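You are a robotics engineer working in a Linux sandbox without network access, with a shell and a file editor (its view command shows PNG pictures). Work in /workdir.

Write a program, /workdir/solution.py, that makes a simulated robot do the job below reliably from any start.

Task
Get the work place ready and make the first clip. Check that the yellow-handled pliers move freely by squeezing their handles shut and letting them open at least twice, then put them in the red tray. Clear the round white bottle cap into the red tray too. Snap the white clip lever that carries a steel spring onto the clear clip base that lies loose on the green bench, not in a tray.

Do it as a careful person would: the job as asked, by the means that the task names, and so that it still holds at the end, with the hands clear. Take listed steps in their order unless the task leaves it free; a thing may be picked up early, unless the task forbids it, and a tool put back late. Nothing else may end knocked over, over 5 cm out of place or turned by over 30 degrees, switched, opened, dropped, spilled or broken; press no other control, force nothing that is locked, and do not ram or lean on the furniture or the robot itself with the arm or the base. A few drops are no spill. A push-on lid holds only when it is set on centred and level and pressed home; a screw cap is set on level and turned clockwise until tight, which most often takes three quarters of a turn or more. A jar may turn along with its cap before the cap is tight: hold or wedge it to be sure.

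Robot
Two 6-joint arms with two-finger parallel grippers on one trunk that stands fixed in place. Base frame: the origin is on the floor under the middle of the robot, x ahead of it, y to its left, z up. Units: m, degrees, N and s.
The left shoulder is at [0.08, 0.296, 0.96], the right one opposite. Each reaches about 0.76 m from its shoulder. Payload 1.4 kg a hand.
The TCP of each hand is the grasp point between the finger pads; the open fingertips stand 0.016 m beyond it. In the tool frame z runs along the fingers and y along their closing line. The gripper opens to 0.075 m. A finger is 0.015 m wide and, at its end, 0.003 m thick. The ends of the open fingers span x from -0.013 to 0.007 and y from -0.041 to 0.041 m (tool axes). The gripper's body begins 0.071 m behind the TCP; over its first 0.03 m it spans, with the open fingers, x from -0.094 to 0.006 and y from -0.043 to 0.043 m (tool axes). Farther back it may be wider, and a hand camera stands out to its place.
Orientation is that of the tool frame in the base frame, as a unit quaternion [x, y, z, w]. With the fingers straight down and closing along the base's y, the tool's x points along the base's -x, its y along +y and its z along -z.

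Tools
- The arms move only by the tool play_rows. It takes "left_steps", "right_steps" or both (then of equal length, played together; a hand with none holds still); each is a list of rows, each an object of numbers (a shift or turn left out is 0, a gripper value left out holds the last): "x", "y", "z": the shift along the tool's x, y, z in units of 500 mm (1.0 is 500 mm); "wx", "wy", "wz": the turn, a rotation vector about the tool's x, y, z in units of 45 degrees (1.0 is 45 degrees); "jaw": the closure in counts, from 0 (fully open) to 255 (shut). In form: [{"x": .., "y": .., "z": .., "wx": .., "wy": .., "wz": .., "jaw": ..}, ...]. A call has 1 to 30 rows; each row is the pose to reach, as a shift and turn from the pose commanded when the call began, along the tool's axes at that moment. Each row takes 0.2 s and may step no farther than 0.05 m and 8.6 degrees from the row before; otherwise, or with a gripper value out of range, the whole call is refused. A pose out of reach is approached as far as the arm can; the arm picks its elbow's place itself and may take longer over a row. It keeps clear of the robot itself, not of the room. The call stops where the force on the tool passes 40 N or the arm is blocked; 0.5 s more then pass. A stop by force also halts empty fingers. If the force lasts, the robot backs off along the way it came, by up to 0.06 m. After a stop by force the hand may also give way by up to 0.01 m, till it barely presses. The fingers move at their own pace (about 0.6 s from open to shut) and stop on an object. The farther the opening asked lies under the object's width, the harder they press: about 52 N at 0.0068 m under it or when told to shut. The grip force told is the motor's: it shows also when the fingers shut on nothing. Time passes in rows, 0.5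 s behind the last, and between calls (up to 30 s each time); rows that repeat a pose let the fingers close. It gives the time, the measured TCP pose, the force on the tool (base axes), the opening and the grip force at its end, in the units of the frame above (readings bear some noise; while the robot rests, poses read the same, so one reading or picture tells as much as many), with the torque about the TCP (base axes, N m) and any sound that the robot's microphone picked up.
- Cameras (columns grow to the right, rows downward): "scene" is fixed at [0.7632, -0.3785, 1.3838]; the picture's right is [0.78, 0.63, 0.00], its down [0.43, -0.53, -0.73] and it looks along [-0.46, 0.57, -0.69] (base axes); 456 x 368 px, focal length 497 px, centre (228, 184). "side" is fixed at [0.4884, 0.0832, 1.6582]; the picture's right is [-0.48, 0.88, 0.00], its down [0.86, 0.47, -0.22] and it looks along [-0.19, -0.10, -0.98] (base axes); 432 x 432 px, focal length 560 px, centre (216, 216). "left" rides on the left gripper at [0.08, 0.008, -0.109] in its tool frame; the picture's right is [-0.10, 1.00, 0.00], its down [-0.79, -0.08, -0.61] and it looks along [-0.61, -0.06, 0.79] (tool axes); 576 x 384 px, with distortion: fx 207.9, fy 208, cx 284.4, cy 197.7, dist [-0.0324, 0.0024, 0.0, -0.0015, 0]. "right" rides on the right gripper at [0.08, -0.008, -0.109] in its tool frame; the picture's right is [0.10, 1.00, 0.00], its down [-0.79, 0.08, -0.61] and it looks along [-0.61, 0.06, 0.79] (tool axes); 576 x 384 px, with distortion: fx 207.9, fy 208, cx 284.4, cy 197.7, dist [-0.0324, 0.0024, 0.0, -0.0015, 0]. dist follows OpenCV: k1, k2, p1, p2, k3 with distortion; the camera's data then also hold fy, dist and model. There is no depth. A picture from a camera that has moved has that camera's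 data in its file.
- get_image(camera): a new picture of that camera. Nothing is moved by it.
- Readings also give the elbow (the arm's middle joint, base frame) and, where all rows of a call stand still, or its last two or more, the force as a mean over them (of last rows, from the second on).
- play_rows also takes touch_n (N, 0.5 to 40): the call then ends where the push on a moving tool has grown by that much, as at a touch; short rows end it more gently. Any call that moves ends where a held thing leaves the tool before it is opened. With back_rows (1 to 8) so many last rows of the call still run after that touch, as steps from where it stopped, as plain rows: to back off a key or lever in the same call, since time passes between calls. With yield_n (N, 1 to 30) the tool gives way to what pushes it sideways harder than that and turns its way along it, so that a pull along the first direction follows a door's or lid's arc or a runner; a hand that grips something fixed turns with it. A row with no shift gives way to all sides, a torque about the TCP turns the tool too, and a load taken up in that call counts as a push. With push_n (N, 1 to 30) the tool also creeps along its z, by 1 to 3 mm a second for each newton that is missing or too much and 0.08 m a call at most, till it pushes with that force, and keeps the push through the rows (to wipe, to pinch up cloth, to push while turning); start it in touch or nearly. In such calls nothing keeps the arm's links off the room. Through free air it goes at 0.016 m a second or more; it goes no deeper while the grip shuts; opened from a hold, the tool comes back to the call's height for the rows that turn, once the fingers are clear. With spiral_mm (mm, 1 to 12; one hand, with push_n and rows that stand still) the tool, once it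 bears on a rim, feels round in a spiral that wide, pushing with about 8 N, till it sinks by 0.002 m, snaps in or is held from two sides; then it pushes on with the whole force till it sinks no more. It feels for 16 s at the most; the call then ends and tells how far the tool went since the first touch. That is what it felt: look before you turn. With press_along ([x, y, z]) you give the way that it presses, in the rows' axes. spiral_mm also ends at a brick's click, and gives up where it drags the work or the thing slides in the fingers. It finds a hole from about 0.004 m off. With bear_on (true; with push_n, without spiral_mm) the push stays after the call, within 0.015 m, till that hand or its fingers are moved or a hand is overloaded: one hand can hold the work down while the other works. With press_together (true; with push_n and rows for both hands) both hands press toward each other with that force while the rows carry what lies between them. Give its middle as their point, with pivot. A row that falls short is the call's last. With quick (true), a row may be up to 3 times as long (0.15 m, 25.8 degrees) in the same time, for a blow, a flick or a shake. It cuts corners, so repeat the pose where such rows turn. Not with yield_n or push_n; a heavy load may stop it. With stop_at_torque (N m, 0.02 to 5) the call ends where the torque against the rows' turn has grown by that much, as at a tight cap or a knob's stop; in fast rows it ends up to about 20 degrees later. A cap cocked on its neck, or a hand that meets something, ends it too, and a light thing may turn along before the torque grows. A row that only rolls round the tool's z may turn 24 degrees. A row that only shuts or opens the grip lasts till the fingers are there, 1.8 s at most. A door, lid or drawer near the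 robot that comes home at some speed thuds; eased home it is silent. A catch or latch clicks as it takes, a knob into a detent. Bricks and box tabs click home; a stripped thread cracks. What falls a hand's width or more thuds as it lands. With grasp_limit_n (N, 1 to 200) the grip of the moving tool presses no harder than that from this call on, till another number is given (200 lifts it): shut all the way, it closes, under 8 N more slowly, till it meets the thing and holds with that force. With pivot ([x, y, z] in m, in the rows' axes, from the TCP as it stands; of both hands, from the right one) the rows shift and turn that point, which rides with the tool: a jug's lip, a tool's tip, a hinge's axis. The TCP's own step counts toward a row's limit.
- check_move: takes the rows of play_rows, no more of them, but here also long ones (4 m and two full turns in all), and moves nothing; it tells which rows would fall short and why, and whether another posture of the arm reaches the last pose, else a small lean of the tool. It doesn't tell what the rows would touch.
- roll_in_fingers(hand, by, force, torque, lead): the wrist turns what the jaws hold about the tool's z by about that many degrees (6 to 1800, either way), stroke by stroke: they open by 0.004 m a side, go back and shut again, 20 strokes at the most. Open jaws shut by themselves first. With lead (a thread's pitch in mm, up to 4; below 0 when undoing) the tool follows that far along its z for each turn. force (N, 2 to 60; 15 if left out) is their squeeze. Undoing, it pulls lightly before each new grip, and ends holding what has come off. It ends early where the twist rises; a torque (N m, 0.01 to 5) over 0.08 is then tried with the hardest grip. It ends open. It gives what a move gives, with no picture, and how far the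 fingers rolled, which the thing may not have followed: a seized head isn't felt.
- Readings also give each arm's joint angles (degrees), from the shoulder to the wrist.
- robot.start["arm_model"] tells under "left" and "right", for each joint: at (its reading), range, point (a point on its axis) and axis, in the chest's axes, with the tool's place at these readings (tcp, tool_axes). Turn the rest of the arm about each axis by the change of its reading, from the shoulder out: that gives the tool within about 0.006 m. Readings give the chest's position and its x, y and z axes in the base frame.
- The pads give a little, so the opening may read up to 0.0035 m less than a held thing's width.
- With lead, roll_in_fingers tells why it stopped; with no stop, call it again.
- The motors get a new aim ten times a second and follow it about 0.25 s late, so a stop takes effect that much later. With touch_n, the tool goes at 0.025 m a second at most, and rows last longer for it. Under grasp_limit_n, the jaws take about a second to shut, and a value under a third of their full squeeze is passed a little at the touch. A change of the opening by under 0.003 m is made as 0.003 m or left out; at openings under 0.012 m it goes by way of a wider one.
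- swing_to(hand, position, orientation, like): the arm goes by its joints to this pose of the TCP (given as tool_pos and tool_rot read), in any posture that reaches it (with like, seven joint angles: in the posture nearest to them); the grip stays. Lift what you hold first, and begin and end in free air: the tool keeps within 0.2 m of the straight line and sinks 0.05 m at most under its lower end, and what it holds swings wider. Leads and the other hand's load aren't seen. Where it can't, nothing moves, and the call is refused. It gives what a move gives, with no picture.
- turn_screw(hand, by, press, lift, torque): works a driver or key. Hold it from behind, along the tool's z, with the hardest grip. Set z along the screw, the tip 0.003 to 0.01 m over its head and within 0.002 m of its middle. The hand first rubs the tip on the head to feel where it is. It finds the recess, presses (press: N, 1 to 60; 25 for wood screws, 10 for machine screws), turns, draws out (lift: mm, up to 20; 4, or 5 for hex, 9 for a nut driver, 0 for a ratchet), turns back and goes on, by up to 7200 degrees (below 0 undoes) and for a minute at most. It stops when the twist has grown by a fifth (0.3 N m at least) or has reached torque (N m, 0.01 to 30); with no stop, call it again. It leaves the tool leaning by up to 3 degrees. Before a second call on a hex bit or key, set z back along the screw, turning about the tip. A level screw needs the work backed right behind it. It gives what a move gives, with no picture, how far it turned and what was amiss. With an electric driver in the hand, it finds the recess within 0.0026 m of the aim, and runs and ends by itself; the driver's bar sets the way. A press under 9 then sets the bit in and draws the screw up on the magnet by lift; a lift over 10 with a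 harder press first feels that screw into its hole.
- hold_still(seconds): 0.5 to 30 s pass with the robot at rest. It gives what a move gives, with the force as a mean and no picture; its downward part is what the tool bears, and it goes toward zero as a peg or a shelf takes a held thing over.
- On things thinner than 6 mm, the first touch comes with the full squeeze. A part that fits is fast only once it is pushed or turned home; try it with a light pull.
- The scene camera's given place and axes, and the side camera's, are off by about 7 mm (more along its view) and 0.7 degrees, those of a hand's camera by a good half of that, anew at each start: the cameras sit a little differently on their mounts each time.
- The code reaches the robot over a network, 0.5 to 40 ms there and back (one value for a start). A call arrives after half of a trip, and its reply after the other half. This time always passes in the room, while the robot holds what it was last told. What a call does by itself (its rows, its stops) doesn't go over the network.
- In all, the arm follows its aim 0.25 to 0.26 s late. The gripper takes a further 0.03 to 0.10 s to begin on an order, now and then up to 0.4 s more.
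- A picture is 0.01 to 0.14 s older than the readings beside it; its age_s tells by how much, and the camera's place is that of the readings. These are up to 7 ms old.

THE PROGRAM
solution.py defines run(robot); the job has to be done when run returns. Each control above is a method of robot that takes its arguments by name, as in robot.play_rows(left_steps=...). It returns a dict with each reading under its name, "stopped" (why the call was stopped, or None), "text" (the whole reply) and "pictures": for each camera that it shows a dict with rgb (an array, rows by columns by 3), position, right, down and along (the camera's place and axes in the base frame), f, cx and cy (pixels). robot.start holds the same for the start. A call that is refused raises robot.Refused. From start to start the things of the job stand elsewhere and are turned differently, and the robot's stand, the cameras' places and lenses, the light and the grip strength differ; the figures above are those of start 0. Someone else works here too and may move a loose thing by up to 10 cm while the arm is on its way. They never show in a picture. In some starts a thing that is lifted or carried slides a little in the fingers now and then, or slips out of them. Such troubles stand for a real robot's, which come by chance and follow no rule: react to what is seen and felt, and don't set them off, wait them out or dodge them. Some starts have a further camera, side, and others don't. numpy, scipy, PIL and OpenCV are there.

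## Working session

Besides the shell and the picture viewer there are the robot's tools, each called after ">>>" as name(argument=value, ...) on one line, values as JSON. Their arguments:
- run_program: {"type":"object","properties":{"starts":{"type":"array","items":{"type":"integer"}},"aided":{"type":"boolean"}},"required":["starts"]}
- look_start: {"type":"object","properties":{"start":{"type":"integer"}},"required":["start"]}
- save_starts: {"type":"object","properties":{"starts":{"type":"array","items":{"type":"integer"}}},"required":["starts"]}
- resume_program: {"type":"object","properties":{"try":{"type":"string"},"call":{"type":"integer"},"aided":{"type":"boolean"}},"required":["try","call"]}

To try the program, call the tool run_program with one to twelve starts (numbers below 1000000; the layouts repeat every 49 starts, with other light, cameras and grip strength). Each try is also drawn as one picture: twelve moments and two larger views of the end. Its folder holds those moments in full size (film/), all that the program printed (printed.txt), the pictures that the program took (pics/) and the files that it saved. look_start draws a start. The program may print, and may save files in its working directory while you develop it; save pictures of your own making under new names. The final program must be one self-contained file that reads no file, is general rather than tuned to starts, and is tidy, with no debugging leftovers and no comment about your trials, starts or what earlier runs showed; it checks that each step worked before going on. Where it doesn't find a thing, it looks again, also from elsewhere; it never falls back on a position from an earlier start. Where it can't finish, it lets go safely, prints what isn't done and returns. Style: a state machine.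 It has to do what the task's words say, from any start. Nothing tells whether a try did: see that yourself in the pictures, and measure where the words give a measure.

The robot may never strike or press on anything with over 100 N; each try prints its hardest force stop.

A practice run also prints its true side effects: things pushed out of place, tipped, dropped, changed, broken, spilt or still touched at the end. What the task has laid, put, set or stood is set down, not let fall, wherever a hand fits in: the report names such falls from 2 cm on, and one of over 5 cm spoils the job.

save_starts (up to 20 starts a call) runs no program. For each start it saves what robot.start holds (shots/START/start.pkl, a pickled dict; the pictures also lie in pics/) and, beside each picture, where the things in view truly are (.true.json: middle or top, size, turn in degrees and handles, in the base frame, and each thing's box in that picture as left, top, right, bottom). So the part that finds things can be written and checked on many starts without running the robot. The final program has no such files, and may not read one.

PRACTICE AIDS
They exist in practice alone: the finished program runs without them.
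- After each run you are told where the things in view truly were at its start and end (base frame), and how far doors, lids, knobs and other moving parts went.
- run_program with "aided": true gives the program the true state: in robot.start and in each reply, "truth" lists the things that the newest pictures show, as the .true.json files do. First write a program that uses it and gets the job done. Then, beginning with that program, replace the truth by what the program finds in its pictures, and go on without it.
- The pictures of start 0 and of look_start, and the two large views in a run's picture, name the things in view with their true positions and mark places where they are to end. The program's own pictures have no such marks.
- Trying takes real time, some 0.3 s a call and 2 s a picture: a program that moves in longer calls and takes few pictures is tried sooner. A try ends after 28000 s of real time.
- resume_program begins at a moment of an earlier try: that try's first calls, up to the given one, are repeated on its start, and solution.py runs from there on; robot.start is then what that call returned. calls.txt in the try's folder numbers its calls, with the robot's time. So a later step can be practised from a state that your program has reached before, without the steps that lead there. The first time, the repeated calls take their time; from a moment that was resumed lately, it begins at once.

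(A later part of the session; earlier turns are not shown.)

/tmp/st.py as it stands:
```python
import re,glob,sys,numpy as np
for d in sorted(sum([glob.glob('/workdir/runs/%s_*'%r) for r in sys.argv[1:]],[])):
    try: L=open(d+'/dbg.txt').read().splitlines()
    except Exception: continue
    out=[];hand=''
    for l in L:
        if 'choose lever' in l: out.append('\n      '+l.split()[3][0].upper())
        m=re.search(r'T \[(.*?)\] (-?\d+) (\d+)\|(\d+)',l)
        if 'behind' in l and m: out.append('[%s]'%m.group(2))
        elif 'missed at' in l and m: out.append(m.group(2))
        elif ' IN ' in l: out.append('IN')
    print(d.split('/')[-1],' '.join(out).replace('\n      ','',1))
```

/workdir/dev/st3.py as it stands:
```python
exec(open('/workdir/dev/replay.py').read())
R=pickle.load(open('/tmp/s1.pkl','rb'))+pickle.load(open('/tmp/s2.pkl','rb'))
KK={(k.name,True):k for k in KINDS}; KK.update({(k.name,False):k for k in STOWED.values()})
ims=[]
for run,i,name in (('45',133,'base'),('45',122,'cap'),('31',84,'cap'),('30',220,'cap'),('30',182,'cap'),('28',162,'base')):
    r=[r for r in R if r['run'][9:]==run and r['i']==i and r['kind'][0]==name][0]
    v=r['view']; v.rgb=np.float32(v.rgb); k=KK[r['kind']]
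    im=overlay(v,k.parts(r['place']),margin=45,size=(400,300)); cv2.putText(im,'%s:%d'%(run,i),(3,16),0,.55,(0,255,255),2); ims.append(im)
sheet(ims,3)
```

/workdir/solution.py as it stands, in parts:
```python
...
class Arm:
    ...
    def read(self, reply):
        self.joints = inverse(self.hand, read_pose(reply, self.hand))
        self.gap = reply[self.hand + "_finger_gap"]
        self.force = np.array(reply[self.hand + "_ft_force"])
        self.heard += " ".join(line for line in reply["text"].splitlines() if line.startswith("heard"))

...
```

>>> run_program(starts=[109,120,115,52,134,59], aided=true)

```text
start 109: the program ran to its end; ended at 280 s after 404 calls; force stops 0; side effects: none; picture: runs/051_start109/film.png
truly, at the start (base frame, m): pliers handle middle [0.34, -0.046, 0.755], turned to -0.0 degrees (shut 0.0, open 18.0); long-nose pliers middle [0.34, -0.071, 0.755], turned 15.0 degrees; reject tray top [0.453, -0.167, 0.754], turned -141.0 degrees; white bottle cap middle [0.562, -0.114, 0.755], turned 66.0 degrees; clear clip base middle [0.385, 0.02, 0.753], turned -179.0 degrees; red reject tray middle [0.453, -0.167, 0.764], turned -141.0 degrees; sprung white clip lever middle [0.451, 0.055, 0.754], turned -135.0 degrees; press lever middle [0.312, 0.425, 0.911], turned to -0.0 degrees (shut 0.0, open 42.0); clip thumb lever middle [0.637, -0.033, 0.758], turned to -0.0 degrees (shut 0.0, open 8.0); spring press middle [0.316, 0.43, 0.789], turned 135.0 degrees; small blue basket middle [0.583, 0.265, 0.801], turned 151.0 degrees; clip thumb lever middle [0.671, -0.067, 0.758], turned to -0.0 degrees (shut 0.0, open 8.0); clip thumb lever middle [0.701, -0.097, 0.758], turned to -0.0 degrees (shut 0.0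, open 8.0); yellow parts tray middle [0.688, -0.047, 0.759], turned 135.0 degrees; clip thumb lever middle [0.673, 0.001, 0.758], turned to -0.0 degrees (shut 0.0, open 8.0)
truly, at the end (base frame, m): pliers handle middle [0.34, -0.046, 0.755], turned to -0.0 degrees (shut 0.0, open 18.0); long-nose pliers middle [0.34, -0.071, 0.755], turned 15.0 degrees; reject tray top [0.453, -0.167, 0.754], turned -141.0 degrees; white bottle cap middle [0.562, -0.114, 0.755], turned 66.0 degrees; clear clip base middle [0.384, 0.02, 0.753], turned -179.0 degrees; red reject tray middle [0.453, -0.167, 0.764], turned -141.0 degrees; small blue basket middle [0.583, 0.265, 0.801], turned 151.0 degrees
truly, parts that move: pliers handle turns from 0 (shut) to 18 (open) degrees: -0 at the start, -0 to -0 on the way, -0 at the end; press lever turns from 0 (shut) to 42 (open) degrees: -0 at the start, -0 to -0 on the way, -0 at the end; clip thumb lever turns from 0 (shut) to 8 (open) degrees: -0 at the start, -0 to -0 on the way, -0 at the end; clip thumb lever turns from 0 (shut) to 8 (open) degrees: -0 at the start, -0 to -0 on the way, -0 at the end; clip thumb lever turns from 0 (shut) to 8 (open) degrees: -0 at the start, -0 to -0 on the way, -0 at the end; clip thumb lever turns from 0 (shut) to 8 (open) degrees: -0 at the start, -0 to -0 on the way, -0 at the end; clip thumb lever turns from 0 (shut) to 8 (open) degrees: -0 at the start, -0 to -0 on the way, -0 at the end; clip thumb lever turns from 0 (shut) to 8 (open) degrees: -0 at the start, -0 to -0 on the way, -0 at the end
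The job is done.

start 120: the program ran to its end; ended at 280 s after 373 calls; force stops 0; side effects: none; picture: runs/051_start120/film.png
truly, at the start (base frame, m): pliers handle middle [0.467, -0.023, 0.755], turned to -0.0 degrees (shut 0.0, open 18.0); long-nose pliers middle [0.463, -0.049, 0.755], turned 4.0 degrees; reject tray top [0.615, -0.139, 0.754], turned -35.0 degrees; white bottle cap middle [0.554, 0.051, 0.755], turned -88.0 degrees; clear clip base middle [0.455, 0.087, 0.753], turned 145.0 degrees; sprung white clip lever middle [0.486, 0.161, 0.754], turned -135.0 degrees; red reject tray middle [0.615, -0.139, 0.764], turned -35.0 degrees; press lever middle [0.347, 0.531, 0.911], turned to -0.0 degrees (shut 0.0, open 42.0); clip thumb lever middle [0.672, 0.073, 0.758], turned to -0.0 degrees (shut 0.0, open 8.0); small blue basket middle [0.619, 0.371, 0.801], turned 151.0 degrees; spring press middle [0.352, 0.536, 0.789], turned 135.0 degrees
truly, at the end (base frame, m): pliers handle middle [0.467, -0.023, 0.755], turned to -0.0 degrees (shut 0.0, open 18.0); long-nose pliers middle [0.463, -0.049, 0.755], turned 4.0 degrees; reject tray top [0.615, -0.139, 0.754], turned -35.0 degrees; white bottle cap middle [0.554, 0.051, 0.755], turned -88.0 degrees; clear clip base middle [0.451, 0.082, 0.753], turned 145.0 degrees; press lever middle [0.347, 0.531, 0.911], turned to -0.0 degrees (shut 0.0, open 42.0); spring press middle [0.352, 0.536, 0.789], turned 135.0 degrees; small blue basket middle [0.619, 0.371, 0.801], turned 151.0 degrees
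truly, parts that move: pliers handle turns from 0 (shut) to 18 (open) degrees: -0 at the start, -0 to -0 on the way, -0 at the end; press lever turns from 0 (shut) to 42 (open) degrees: -0 at the start, -0 to -0 on the way, -0 at the end; clip thumb lever turns from 0 (shut) to 8 (open) degrees: -0 at the start, -0 to -0 on the way, -0 at the end; clip thumb lever turns from 0 (shut) to 8 (open) degrees: -0 at the start, -0 to -0 on the way, -0 at the end; clip thumb lever turns from 0 (shut) to 8 (open) degrees: -0 at the start, -0 to -0 on the way, -0 at the end; clip thumb lever turns from 0 (shut) to 8 (open) degrees: -0 at the start, -0 to -0 on the way, -0 at the end; clip thumb lever turns from 0 (shut) to 8 (open) degrees: -0 at the start, -0 to -0 on the way, -0 at the end; clip thumb lever turns from 0 (shut) to 8 (open) degrees: -0 at the start, -0 to -0 on the way, -0 at the end
The job is done.

start 115: the program ran to its end; ended at 214 s after 235 calls; force stops 0; side effects: none; picture: runs/051_start115/film.png
truly, at the start (base frame, m): pliers handle middle [0.324, -0.052, 0.755], turned to -0.0 degrees (shut 0.0, open 18.0); long-nose pliers middle [0.333, -0.028, 0.755], turned 173.0 degrees; reject tray top [0.439, -0.124, 0.754], turned -75.0 degrees; white bottle cap middle [0.585, -0.105, 0.755], turned -146.0 degrees; clear clip base middle [0.386, 0.065, 0.753], turned 39.0 degrees; red reject tray middle [0.439, -0.124, 0.764], turned -75.0 degrees; sprung white clip lever middle [0.416, 0.09, 0.754], turned -135.0 degrees; clip thumb lever middle [0.601, 0.003, 0.758], turned to -0.0 degrees (shut 0.0, open 8.0); small blue basket middle [0.548, 0.301, 0.801], turned 151.0 degrees; press lever middle [0.277, 0.461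, 0.911], turned to -0.0 degrees (shut 0.0, open 42.0); clip thumb lever middle [0.635, -0.031, 0.758], turned to -0.0 degrees (shut 0.0, open 8.0); finished spring clip middle [0.634, -0.034, 0.757], turned -127.0 degrees; clip thumb lever middle [0.638, 0.036, 0.758], turned to -0.0 degrees (shut 0.0, open 8.0); finished spring clip middle [0.636, 0.034, 0.757], turned -132.0 degrees; clip thumb lever middle [0.666, -0.062, 0.758], turned to -0.0 degrees (shut 0.0, open 8.0); yellow parts tray middle [0.653, -0.012, 0.759], turned 135.0 degrees
truly, at the end (base frame, m): pliers handle middle [0.324, -0.052, 0.755], turned to -0.0 degrees (shut 0.0, open 18.0); long-nose pliers middle [0.333, -0.028, 0.755], turned 173.0 degrees; reject tray top [0.439, -0.124, 0.754], turned -75.0 degrees; white bottle cap middle [0.585, -0.105, 0.755], turned -146.0 degrees; clear clip base middle [0.384, 0.051, 0.753], turned 119.0 degrees; press lever middle [0.277, 0.461, 0.911], turned to -0.0 degrees (shut 0.0, open 42.0); small blue basket middle [0.548, 0.301, 0.801], turned 151.0 degrees; spring press middle [0.281, 0.465, 0.789], turned 135.0 degrees; red reject tray middle [0.439, -0.124, 0.764], turned -75.0 degrees
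truly, parts that move: pliers handle turns from 0 (shut) to 18 (open) degrees: -0 at the start, -0 to -0 on the way, -0 at the end; clip thumb lever turns from 0 (shut) to 8 (open) degrees: -0 at the start, -0 to -0 on the way, -0 at the end; press lever turns from 0 (shut) to 42 (open) degrees: -0 at the start, -0 to -0 on the way, -0 at the end; clip thumb lever turns from 0 (shut) to 8 (open) degrees: -0 at the start, -0 to -0 on the way, -0 at the end; clip thumb lever turns from 0 (shut) to 8 (open) degrees: -0 at the start, -0 to -0 on the way, -0 at the end; clip thumb lever turns from 0 (shut) to 8 (open) degrees: -0 at the start, -0 to -0 on the way, -0 at the end; clip thumb lever turns from 0 (shut) to 8 (open) degrees: -0 at the start, -0 to -0 on the way, -0 at the end
The job is done.

start 52: the program ran to its end; ended at 130 s after 136 calls; force stops 0; side effects: none; picture: runs/051_start52/film.png
truly, at the start (base frame, m): pliers handle middle [0.347, 0.143, 0.755], turned to -0.0 degrees (shut 0.0, open 18.0); long-nose pliers middle [0.325, 0.157, 0.755], turned -109.0 degrees; reject tray top [0.491, -0.026, 0.754], turned -140.0 degrees; white bottle cap middle [0.576, -0.099, 0.755], turned -50.0 degrees; clear clip base middle [0.419, 0.057, 0.753], turned 157.0 degrees; sprung white clip lever middle [0.416, 0.161, 0.754], turned -135.0 degrees; red reject tray middle [0.491, -0.026, 0.764], turned -140.0 degrees; press lever middle [0.277, 0.531, 0.911], turned to -0.0 degrees (shut 0.0, open 42.0); small blue basket middle [0.548, 0.371, 0.801], turned 151.0 degrees; clip thumb lever middle [0.601, 0.073, 0.758], turned to -0.0 degrees (shut 0.0, open 8.0); clip thumb lever middle [0.635, 0.039, 0.758], turned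 to -0.0 degrees (shut 0.0, open 8.0); clip thumb lever middle [0.638, 0.107, 0.758], turned to -0.0 degrees (shut 0.0, open 8.0); clip thumb lever middle [0.666, 0.009, 0.758], turned to -0.0 degrees (shut 0.0, open 8.0); spring press middle [0.281, 0.536, 0.789], turned 135.0 degrees; yellow parts tray middle [0.653, 0.059, 0.759], turned 135.0 degrees
truly, at the end (base frame, m): pliers handle middle [0.347, 0.143, 0.755], turned to -0.0 degrees (shut 0.0, open 18.0); long-nose pliers middle [0.325, 0.157, 0.755], turned -109.0 degrees; reject tray top [0.491, -0.026, 0.754], turned -140.0 degrees; white bottle cap middle [0.576, -0.099, 0.755], turned -50.0 degrees; clear clip base middle [0.421, 0.058, 0.753], turned 158.0 degrees; press lever middle [0.277, 0.531, 0.911], turned to -0.0 degrees (shut 0.0, open 42.0); small blue basket middle [0.548, 0.371, 0.801], turned 151.0 degrees; spring press middle [0.281, 0.536, 0.789], turned 135.0 degrees
truly, parts that move: pliers handle turns from 0 (shut) to 18 (open) degrees: -0 at the start, -0 to -0 on the way, -0 at the end; press lever turns from 0 (shut) to 42 (open) degrees: -0 at the start, -0 to -0 on the way, -0 at the end; clip thumb lever turns from 0 (shut) to 8 (open) degrees: -0 at the start, -0 to -0 on the way, -0 at the end; clip thumb lever turns from 0 (shut) to 8 (open) degrees: -0 at the start, -0 to -0 on the way, -0 at the end; clip thumb lever turns from 0 (shut) to 8 (open) degrees: -0 at the start, -0 to -0 on the way, -0 at the end; clip thumb lever turns from 0 (shut) to 8 (open) degrees: -0 at the start, -0 to -0 on the way, -0 at the end; clip thumb lever turns from 0 (shut) to 8 (open) degrees: -0 at the start, -0 to -0 on the way, -0 at the end; clip thumb lever turns from 0 (shut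) to 8 (open) degrees: -0 at the start, -0 to -0 on the way, -0 at the end
The job is done.

start 134: the program ran to its end; ended at 180 s after 185 calls; force stops 0; side effects: none; picture: runs/051_start134/film.png
truly, at the start (base frame, m): pliers handle middle [0.315, 0.049, 0.755], turned to -0.0 degrees (shut 0.0, open 18.0); long-nose pliers middle [0.339, 0.058, 0.755], turned 124.0 degrees; reject tray top [0.414, -0.112, 0.754], turned -35.0 degrees; white bottle cap middle [0.523, 0.037, 0.755], turned -77.0 degrees; clear clip base middle [0.447, 0.071, 0.753], turned -65.0 degrees; red reject tray middle [0.414, -0.112, 0.764], turned -35.0 degrees; sprung white clip lever middle [0.416, 0.161, 0.754], turned -135.0 degrees; small blue basket middle [0.548, 0.371, 0.801], turned 151.0 degrees; press lever middle [0.277, 0.531, 0.911], turned to -0.0 degrees (shut 0.0, open 42.0); spring press middle [0.281, 0.536, 0.789], turned 135.0 degrees; clip thumb lever middle [0.601, 0.073, 0.758], turned to -0.0 degrees (shut 0.0, open 8.0); clip thumb lever middle [0.638, 0.107, 0.758], turned to -0.0 degrees (shut 0.0, open 8.0); clip thumb lever middle [0.635, 0.039, 0.758], turned to -0.0 degrees (shut 0.0, open 8.0); clip thumb lever middle [0.666, 0.009, 0.758], turned to -0.0 degrees (shut 0.0, open 8.0); yellow parts tray middle [0.653, 0.059, 0.759], turned 135.0 degrees; clip thumb lever middle [0.67, 0.075, 0.758], turned to -0.0 degrees (shut 0.0, open 8.0)
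truly, at the end (base frame, m): pliers handle middle [0.315, 0.049, 0.755], turned to -0.0 degrees (shut 0.0, open 18.0); long-nose pliers middle [0.339, 0.058, 0.755], turned 124.0 degrees; reject tray top [0.414, -0.112, 0.754], turned -35.0 degrees; white bottle cap middle [0.523, 0.037, 0.755], turned -77.0 degrees; clear clip base middle [0.416, 0.075, 0.753], turned 60.0 degrees; press lever middle [0.277, 0.531, 0.911], turned to -0.0 degrees (shut 0.0, open 42.0); small blue basket middle [0.548, 0.371, 0.801], turned 151.0 degrees; red reject tray middle [0.414, -0.112, 0.764], turned -35.0 degrees; spring press middle [0.281, 0.536, 0.789], turned 135.0 degrees
truly, parts that move: pliers handle turns from 0 (shut) to 18 (open) degrees: -0 at the start, -0 to -0 on the way, -0 at the end; press lever turns from 0 (shut) to 42 (open) degrees: -0 at the start, -0 to -0 on the way, -0 at the end; clip thumb lever turns from 0 (shut) to 8 (open) degrees: -0 at the start, -0 to -0 on the way, -0 at the end; clip thumb lever turns from 0 (shut) to 8 (open) degrees: -0 at the start, -0 to -0 on the way, -0 at the end; clip thumb lever turns from 0 (shut) to 8 (open) degrees: -0 at the start, -0 to -0 on the way, -0 at the end; clip thumb lever turns from 0 (shut) to 8 (open) degrees: -0 at the start, -0 to -0 on the way, -0 at the end; clip thumb lever turns from 0 (shut) to 8 (open) degrees: -0 at the start, -0 to -0 on the way, -0 at the end; clip thumb lever turns from 0 (shut) to 8 (open) degrees: -0 at the start, -0 to -0 on the way, -0 at the end
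The job is done.

start 59: the program ran to its end; ended at 531 s after 648 calls; force stops 0; side effects: none; picture: runs/051_start59/film.png
truly, at the start (base frame, m): pliers handle middle [0.347, 0.058, 0.755], turned to -0.0 degrees (shut 0.0, open 18.0); long-nose pliers middle [0.364, 0.077, 0.755], turned 152.0 degrees; reject tray top [0.481, -0.088, 0.754], turned -48.0 degrees; white bottle cap middle [0.616, -0.063, 0.755], turned -118.0 degrees; clear clip base middle [0.492, 0.011, 0.753], turned -35.0 degrees; sprung white clip lever middle [0.451, 0.126, 0.754], turned -135.0 degrees; red reject tray middle [0.481, -0.088, 0.764], turned -48.0 degrees; press lever middle [0.312, 0.496, 0.911], turned to -0.0 degrees (shut 0.0, open 42.0); small blue basket middle [0.583, 0.336, 0.801], turned 151.0 degrees; clip thumb lever middle [0.637, 0.038, 0.758], turned to -0.0 degrees (shut 0.0, open 8.0); finished spring clip middle [0.634, 0.037, 0.757], turned -159.0 degrees; clip thumb lever middle [0.671, 0.004, 0.758], turned to -0.0 degrees (shut 0.0, open 8.0); spring press middle [0.316, 0.5, 0.789], turned 135.0 degrees; finished spring clip middle [0.669, 0.002, 0.757], turned -127.0 degrees; clip thumb lever middle [0.673, 0.072, 0.758], turned to -0.0 degrees (shut 0.0, open 8.0); finished spring clip middle [0.671, 0.07, 0.757], turned -132.0 degrees
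truly, at the end (base frame, m): pliers handle middle [0.347, 0.058, 0.755], turned to -0.0 degrees (shut 0.0, open 18.0); long-nose pliers middle [0.364, 0.077, 0.755], turned 152.0 degrees; reject tray top [0.481, -0.088, 0.754], turned -48.0 degrees; white bottle cap middle [0.616, -0.063, 0.755], turned -118.0 degrees; clear clip base middle [0.341, 0.0, 0.753], turned -147.0 degrees; press lever middle [0.312, 0.496, 0.911], turned to -0.0 degrees (shut 0.0, open 42.0); small blue basket middle [0.583, 0.336, 0.801], turned 151.0 degrees; spring press middle [0.316, 0.5, 0.789], turned 135.0 degrees
truly, parts that move: pliers handle turns from 0 (shut) to 18 (open) degrees: -0 at the start, -0 to -0 on the way, -0 at the end; press lever turns from 0 (shut) to 42 (open) degrees: -0 at the start, -0 to -0 on the way, -0 at the end; clip thumb lever turns from 0 (shut) to 8 (open) degrees: -0 at the start, -0 to -0 on the way, -0 at the end; clip thumb lever turns from 0 (shut) to 8 (open) degrees: -0 at the start, -0 to -0 on the way, -0 at the end; clip thumb lever turns from 0 (shut) to 8 (open) degrees: -0 at the start, -0 to -0 on the way, -0 at the end; clip thumb lever turns from 0 (shut) to 8 (open) degrees: -0 at the start, -0 to -0 on the way, -0 at the end; clip thumb lever turns from 0 (shut) to 8 (open) degrees: -0 at the start, -0 to -0 on the way, -0 at the end
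Setback in snapping the lever onto the base: the lever did not snap onto the base
Setback in snapping the lever onto the base: the fingers missed the lever
The job is done.
```

```bash
cd /workdir && python /tmp/st.py 051; python /tmp/st3.py 051 | head -5; python /tmp/st3.py 047 048 049 | head -4; grep -v sinks runs/051_start59/dbg.txt | grep -v "lined aim" | cut -c1-150 | head -90
```

```text
051_start109 L [1] 1 [1] 1 [1] 0 [-3] -3 [0] 0 [0] -1 [0] -1 [0] 0 [1] 0 [1] 0 [1] 1 [1] 0 [0] IN
051_start115 L [1] 0 [6] 6 [0] -1 [0] -1 [-1] IN
051_start120 L [2] 4 [2] 2 [4] 4 [2] 3 [0] 0 [7] 7 [0] 0 [2] 5 [-2] -2 [4] 5 [-2] IN
051_start134 L [0] 0 [0] 0 [0] IN
051_start52 L [0] -2 [0] -3 [1] IN
051_start59 L [1] -4 [1] 1 [1] 0 [0] -2 [0] 1 [1] 1 [1] 0 [0] 2 [0] 4 [1] 2 [1] IN 
      L 
      L [0] 0 [0] 1 [1] 0 [0] 0 [0] IN
36 slope range [-0.46 -0.5 ] [-0.03  0.53] hover z 5.776388888888889 0.3949553615971316
pred-aim [ 0.4  -0.16] [0.61 0.44]
0 coef [0.   1.09 2.42] resid mad 0.36567231246158693 pcts [-0.87 -0.45 -0.01  0.65  0.96] per start [-0.09  0.09]
1 coef [ 0.21 -0.36  1.62] resid mad 0.325804910022004 pcts [-0.53 -0.29  0.01  0.35  0.87] per start [-0.    0.07]
IN hover [[ 0.01  0.48  5.62 -0.32  0.36]
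173 slope range [-0.5  -0.57] [-0.02  0.5 ] hover z 5.403526011560693 0.4727153705748672
pred-aim [ 0.25 -0.03] [0.47 0.34]
0 coef [-0.34 -0.26  0.68] resid mad 0.6489823176060845 pcts [-1.2  -0.67 -0.03  0.67  1.04] per start [-0.34  0.14  0.2   0.01  0.03 -0.15  0.16 -0.13 -0.63]
1 coef [ 0.03 -0.23  0.52] resid mad 0.5061891111527874 pcts [-0.98 -0.59  0.    0.56  1.03] per start [-0.15 -0.52  0.08 -0.19  0.    0.06  0.2  -0.03  0.06]
[16] survey 13s ['tray [ 8. -2.] 0', 'pliers [ 8. -1.] -3', 'cap [ 9. -3.] 0', 'base [ 9. -2.] 0', 'lever [10. -2.] -1']
[16] choose lever left ease 2.1 face 0 lean 23 bank 0
[16] relay 1.2s base left ease 10.2 face 180 lean 20 bank 0 goal [350.   0.] -150
[29]   lowered True -1.4 above, Fz 5.1
[45] reached base miss [-1.19  0.54 -1.44] q [-34.  60.  63.  40.   1.   0.]
[48] took base gap 13.7 held [-0.69  0.   17.89]
[53]   lowered True 2.7 above, Fz 4.7
[56] set down base
[59] confirmed base [11. -1.] -1 true z,tilt 753.0 0
[59] choose base left ease 12.0 face 0 lean 10 bank 0
[69]   lowered True -2.0 above, Fz 4.4
[78] reached lever miss [-0.17  0.67 -0.29] q [-27.  45.  90.  40.  23.  71.]
[81] took lever gap 14.1 held [ 8.06  0.   13.42]
[85]   tilt [-1.09 -5.85]
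[86] behind gap 14.1 held [ 8.09 -0.32 13.42] q [-43.  44.  90.  47.  11.  76.] T [-0. -3.  6.] 1 6|0
[101]   felt at z 4.0
[114]   missed at [-0.54 -0.37] z 4.2 T [-1.  0.  3.] -4 6|1
[124]   tilt [-0.36 -3.07]
[125] behind gap 14.1 held [ 8.02 -0.24 13.42] q [-43.  44.  90.  48.  11.  81.] T [-1. -1.  8.] 1 6|0
[144]   missed at [0.48 0.15] z 3.4 T [ 0. -0.  4.] 1 8|1
[152]   tilt [-2.83 -4.07]
[153] behind gap 14.1 held [ 7.84 -0.23 13.42] q [-43.  44.  91.  48.  11.  82.] T [-0. -3.  7.] 1 8|0
[173]   missed at [-1.26  0.61] z 5.5 T [1. 0. 5.] 0 7|0
[181]   tilt [-2.08 -1.03]
[182] behind gap 14.1 held [ 7.8  -0.18 13.42] q [-43.  44.  91.  48.  11.  83.] T [ 0. -2.  8.] 0 8|0
[198]   missed at [-1.16  0.72] z 4.2 T [1. 2. 5.] -2 8|0
[206]   tilt [-2.32 -3.39]
[207] behind gap 14.1 held [ 8.01 -0.21 13.42] q [-43.  44.  91.  48.  11.  85.] T [ 1. -1.  9.] 0 8|0
[235]   missed at [-1.21  0.67] z 4.4 T [1. 1. 5.] 1 7|0
[243]   tilt [-1.72 -2.49]
[244] behind gap 14.1 held [ 7.79 -0.07 13.42] q [-43.  43.  92.  48.  11.  85.] T [ 1. -4.  8.] 1 8|0
[261]   missed at [0.49 0.23] z 2.8 T [ 1. -0.  4.] 1 7|1
[269]   tilt [-3.09 -1.75]
[270] behind gap 14.1 held [ 7.77 -0.08 13.42] q [-43.  44.  91.  48.  11.  86.] T [ 1. -2.  8.] 1 8|0
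[277]   missed at [ 0.33 -0.09] z 3.3 T [-0. -0.  4.] 0 7|2
[285]   tilt [-0.96 -1.18]
[286] behind gap 14.1 held [ 7.77 -0.06 13.42] q [-43.  44.  91.  48.  11.  86.] T [-1. -1.  8.] 0 7|0
[309]   missed at [ 0.24 -0.03] z 3.0 T [-0. -0.  4.] 2 8|1
[317]   tilt [-1.77 -2.18]
[318] behind gap 14.1 held [ 7.72 -0.03 13.42] q [-43.  44.  91.  48.  11.  86.] T [-1.  1.  8.] 0 9|0
[331]   missed at [-0.57 -0.1 ] z 3.8 T [-0. -0.  4.] 4 8|1
[341]   tilt [-3.53 -2.08]
[342] behind gap 14.1 held [ 7.68 -0.13 13.42] q [-43.  44.  91.  48.  11.  83.] T [ 0. -3.  7.] 1 9|0
[362]   missed at [-1.71  1.23] z 5.6 T [-0.  1.  5.] 2 8|0
[370]   tilt [-3.48 -2.55]
[371] behind gap 14.1 held [ 7.81 -0.07 13.42] q [-43.  44.  91.  47.  11.  82.] T [ 2. -3.  8.] 1 9|0
[387]   IN [-0.19  1.17  2.46]
[393]     press 5 z 2.3 Fz 4.5 gap 14.1 
[394]     press 9 z 1.7 Fz 9.3 gap 14.1 
[395]     press 13 z 1.2 Fz 12.9 gap 14.1 
[396]     press 16 z 0.0 Fz 16.4 gap 14.1 
[397]     press 19 z -0.4 Fz 19.4 gap 14.1 
[398]     press 22 z -2.5 Fz 19.6 gap 14.4 
[399]     press 26 z -4.5 Fz 25.8 gap 14.1 
[400]     press 1 z -1.8 Fz 1.0 gap 14.1 
[402] pull False [-3.13 -2.76 -0.  ] T [-0. -0. 11.] 0 26|0 base z 753.0
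Setback in snapping the lever onto the base: the lever did not snap onto the base
[411] set down lever
[411] choose lever left ease 11.1 face 0 lean 23 bank 0
[411] choose base left ease 7.2 face 0 lean 10 bank 0
[419]   lowered True -0.8 above, Fz 3.7
[440] reached lever miss [-0.16  0.23  0.32] q [ -44.   59.   63.   67.  -21. -103.]
Setback in snapping the lever onto the base: the fingers missed the lever
[448] found lever [10. -4.] 1 True
[448] choose lever left ease 6.7 face 0 lean 23 bank 0
[448] choose base left ease 7.2 face 0 lean 10 bank 0
[460]   lowered True -1.5 above, Fz 4.1
[470] reached lever miss [-0.01  0.22 -0.47] q [ -44.   59.   64.   65.  -22. -101.]
[473] took lever gap 14.1 held [ 7.57  0.   13.43]
[478]   tilt [-0.14 -0.53]
[479] behind gap 14.1 held [12.07 -0.11 13.43] q [-43.  44.  91.  48.  11.  83.] T [-1. -1.  7.] 0 0|0
[496]   felt at z 2.9
[523]   missed at [-0.47  0.49] z 3.9 T [-2.  1.  4.] 0 4|0
[531]   tilt [-0.34 -1.44]
[532] behind gap 14.1 held [11.37 -0.14 13.43] q [-43.  44.  91.  47.  11.  84.] T [-1. -2.  4.] 0 4|0
[549]   missed at [-0.14 -1.26] z 4.0 T [-1. -1.  4.] 1 4|2
[557]   tilt [ 0.84 -0.51]
[558] behind gap 14.1 held [11.4  -0.03 13.43] q [-43.  44.  91.  48.  11.  85.] T [ 0. -2.  6.] 1 4|0
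[577]   missed at [-0.48  0.42] z 3.8 T [-1.  0.  4.] 0 4|1
[585]   tilt [ 0.68 -0.82]
[586] behind gap 14.1 held [11.52 -0.04 13.43] q [-43.  44.  91.  48.  11.  85.] T [ 0. -2.  6.] 0 4|0
[599]   missed at [0.26 0.93] z 3.6 T [1. 1. 3.] 0 4|5
[607]   tilt [-0.18 -1.61]
[608] behind gap 14.1 held [11.49 -0.04 13.43] q [-43.  44.  91.  48.  11.  86.] T [ 0. -2.  7.] 0 4|0
[628]   IN [ 0.32 -1.28  1.81]
[634]     press 5 z 1.9 Fz 4.7 gap 14.1 
[635]     press 9 z 1.0 Fz 9.0 gap 14.1 
[636]     press 13 z 0.1 Fz 12.3 gap 14.1 
[637]     press 16 z -0.8 Fz 15.9 gap 14.1 heard: snap
[638]     press 1 z 1.0 Fz 1.7 gap 14.1 heard: snap
```

```bash
cd /workdir && cp -r src old/src10 && cat src/[a-z]_*.py > solution.py && python -c "import solution" && python - <<'E'
import glob,re,collections,ast
c=collections.defaultdict(list)
for d in sorted(glob.glob('runs/*_start*')):
    n,s=map(int,re.findall(r'\d+',d)); 
    if n>=30: c[s%49].append(n)
print({k:c[k] for k in range(49)})
print('max start',max(int(re.findall(r'\d+',d)[1]) for d in glob.glob('runs/*_start*')), sorted(int(d.split('/')[-1]) for d in glob.glob('shots/*'))[-5:])
src=open('solution.py').read(); t=ast.parse(src)
names=collections.Counter(re.findall(r'[A-Za-z_]\w*',src))
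print('used once:',[n.name for n in ast.walk(t) if isinstance(n,(ast.FunctionDef,ast.ClassDef)) and names[n.name]<2],
 [n.id for n in ast.walk(t) if isinstance(n,ast.Name) and isinstance(n.ctx,ast.Store) and names[n.id]<2],
 [a.asname or a.name for n in ast.walk(t) if isinstance(n,(ast.Import,ast.ImportFrom)) for a in n.names if names[a.asname or a.name]<2],
 {n.attr for n in ast.walk(t) if isinstance(n,ast.Attribute) and isinstance(n.ctx,ast.Store) and names[n.attr]<2})
E
nproc; uptime
```

```text
{0: [36, 40], 1: [36, 41], 2: [36, 40, 41, 49], 3: [30, 31, 32, 33, 34, 35, 47, 48, 49, 51], 4: [37, 38, 39, 41], 5: [37, 41], 6: [37, 40], 7: [37, 41, 47], 8: [37, 38, 39, 41], 9: [40], 10: [40, 41, 49, 51], 11: [48, 49, 50, 51], 12: [40, 41, 42, 43, 44, 45], 13: [39, 41], 14: [37, 48], 15: [40], 16: [38, 39, 41], 17: [48, 49, 51], 18: [38, 48, 49], 19: [38, 39], 20: [38, 39], 21: [40], 22: [48, 49, 50, 51], 23: [40], 24: [48], 25: [40], 26: [40], 27: [39, 41], 28: [38, 39], 29: [48], 30: [38, 48], 31: [38], 32: [48], 33: [48], 34: [40], 35: [38, 39], 36: [48, 49, 51], 37: [], 38: [39], 39: [], 40: [], 41: [], 42: [], 43: [], 44: [38, 39], 45: [38, 39, 41], 46: [], 47: [], 48: []}
max start 134 [44, 45, 46, 47, 48]
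used once: ['__matmul__', '__call__', '__getitem__'] [] [] set()
2
 01:53:40 up 18:29,  0 users,  load average: 0.00, 0.00, 0.05
```

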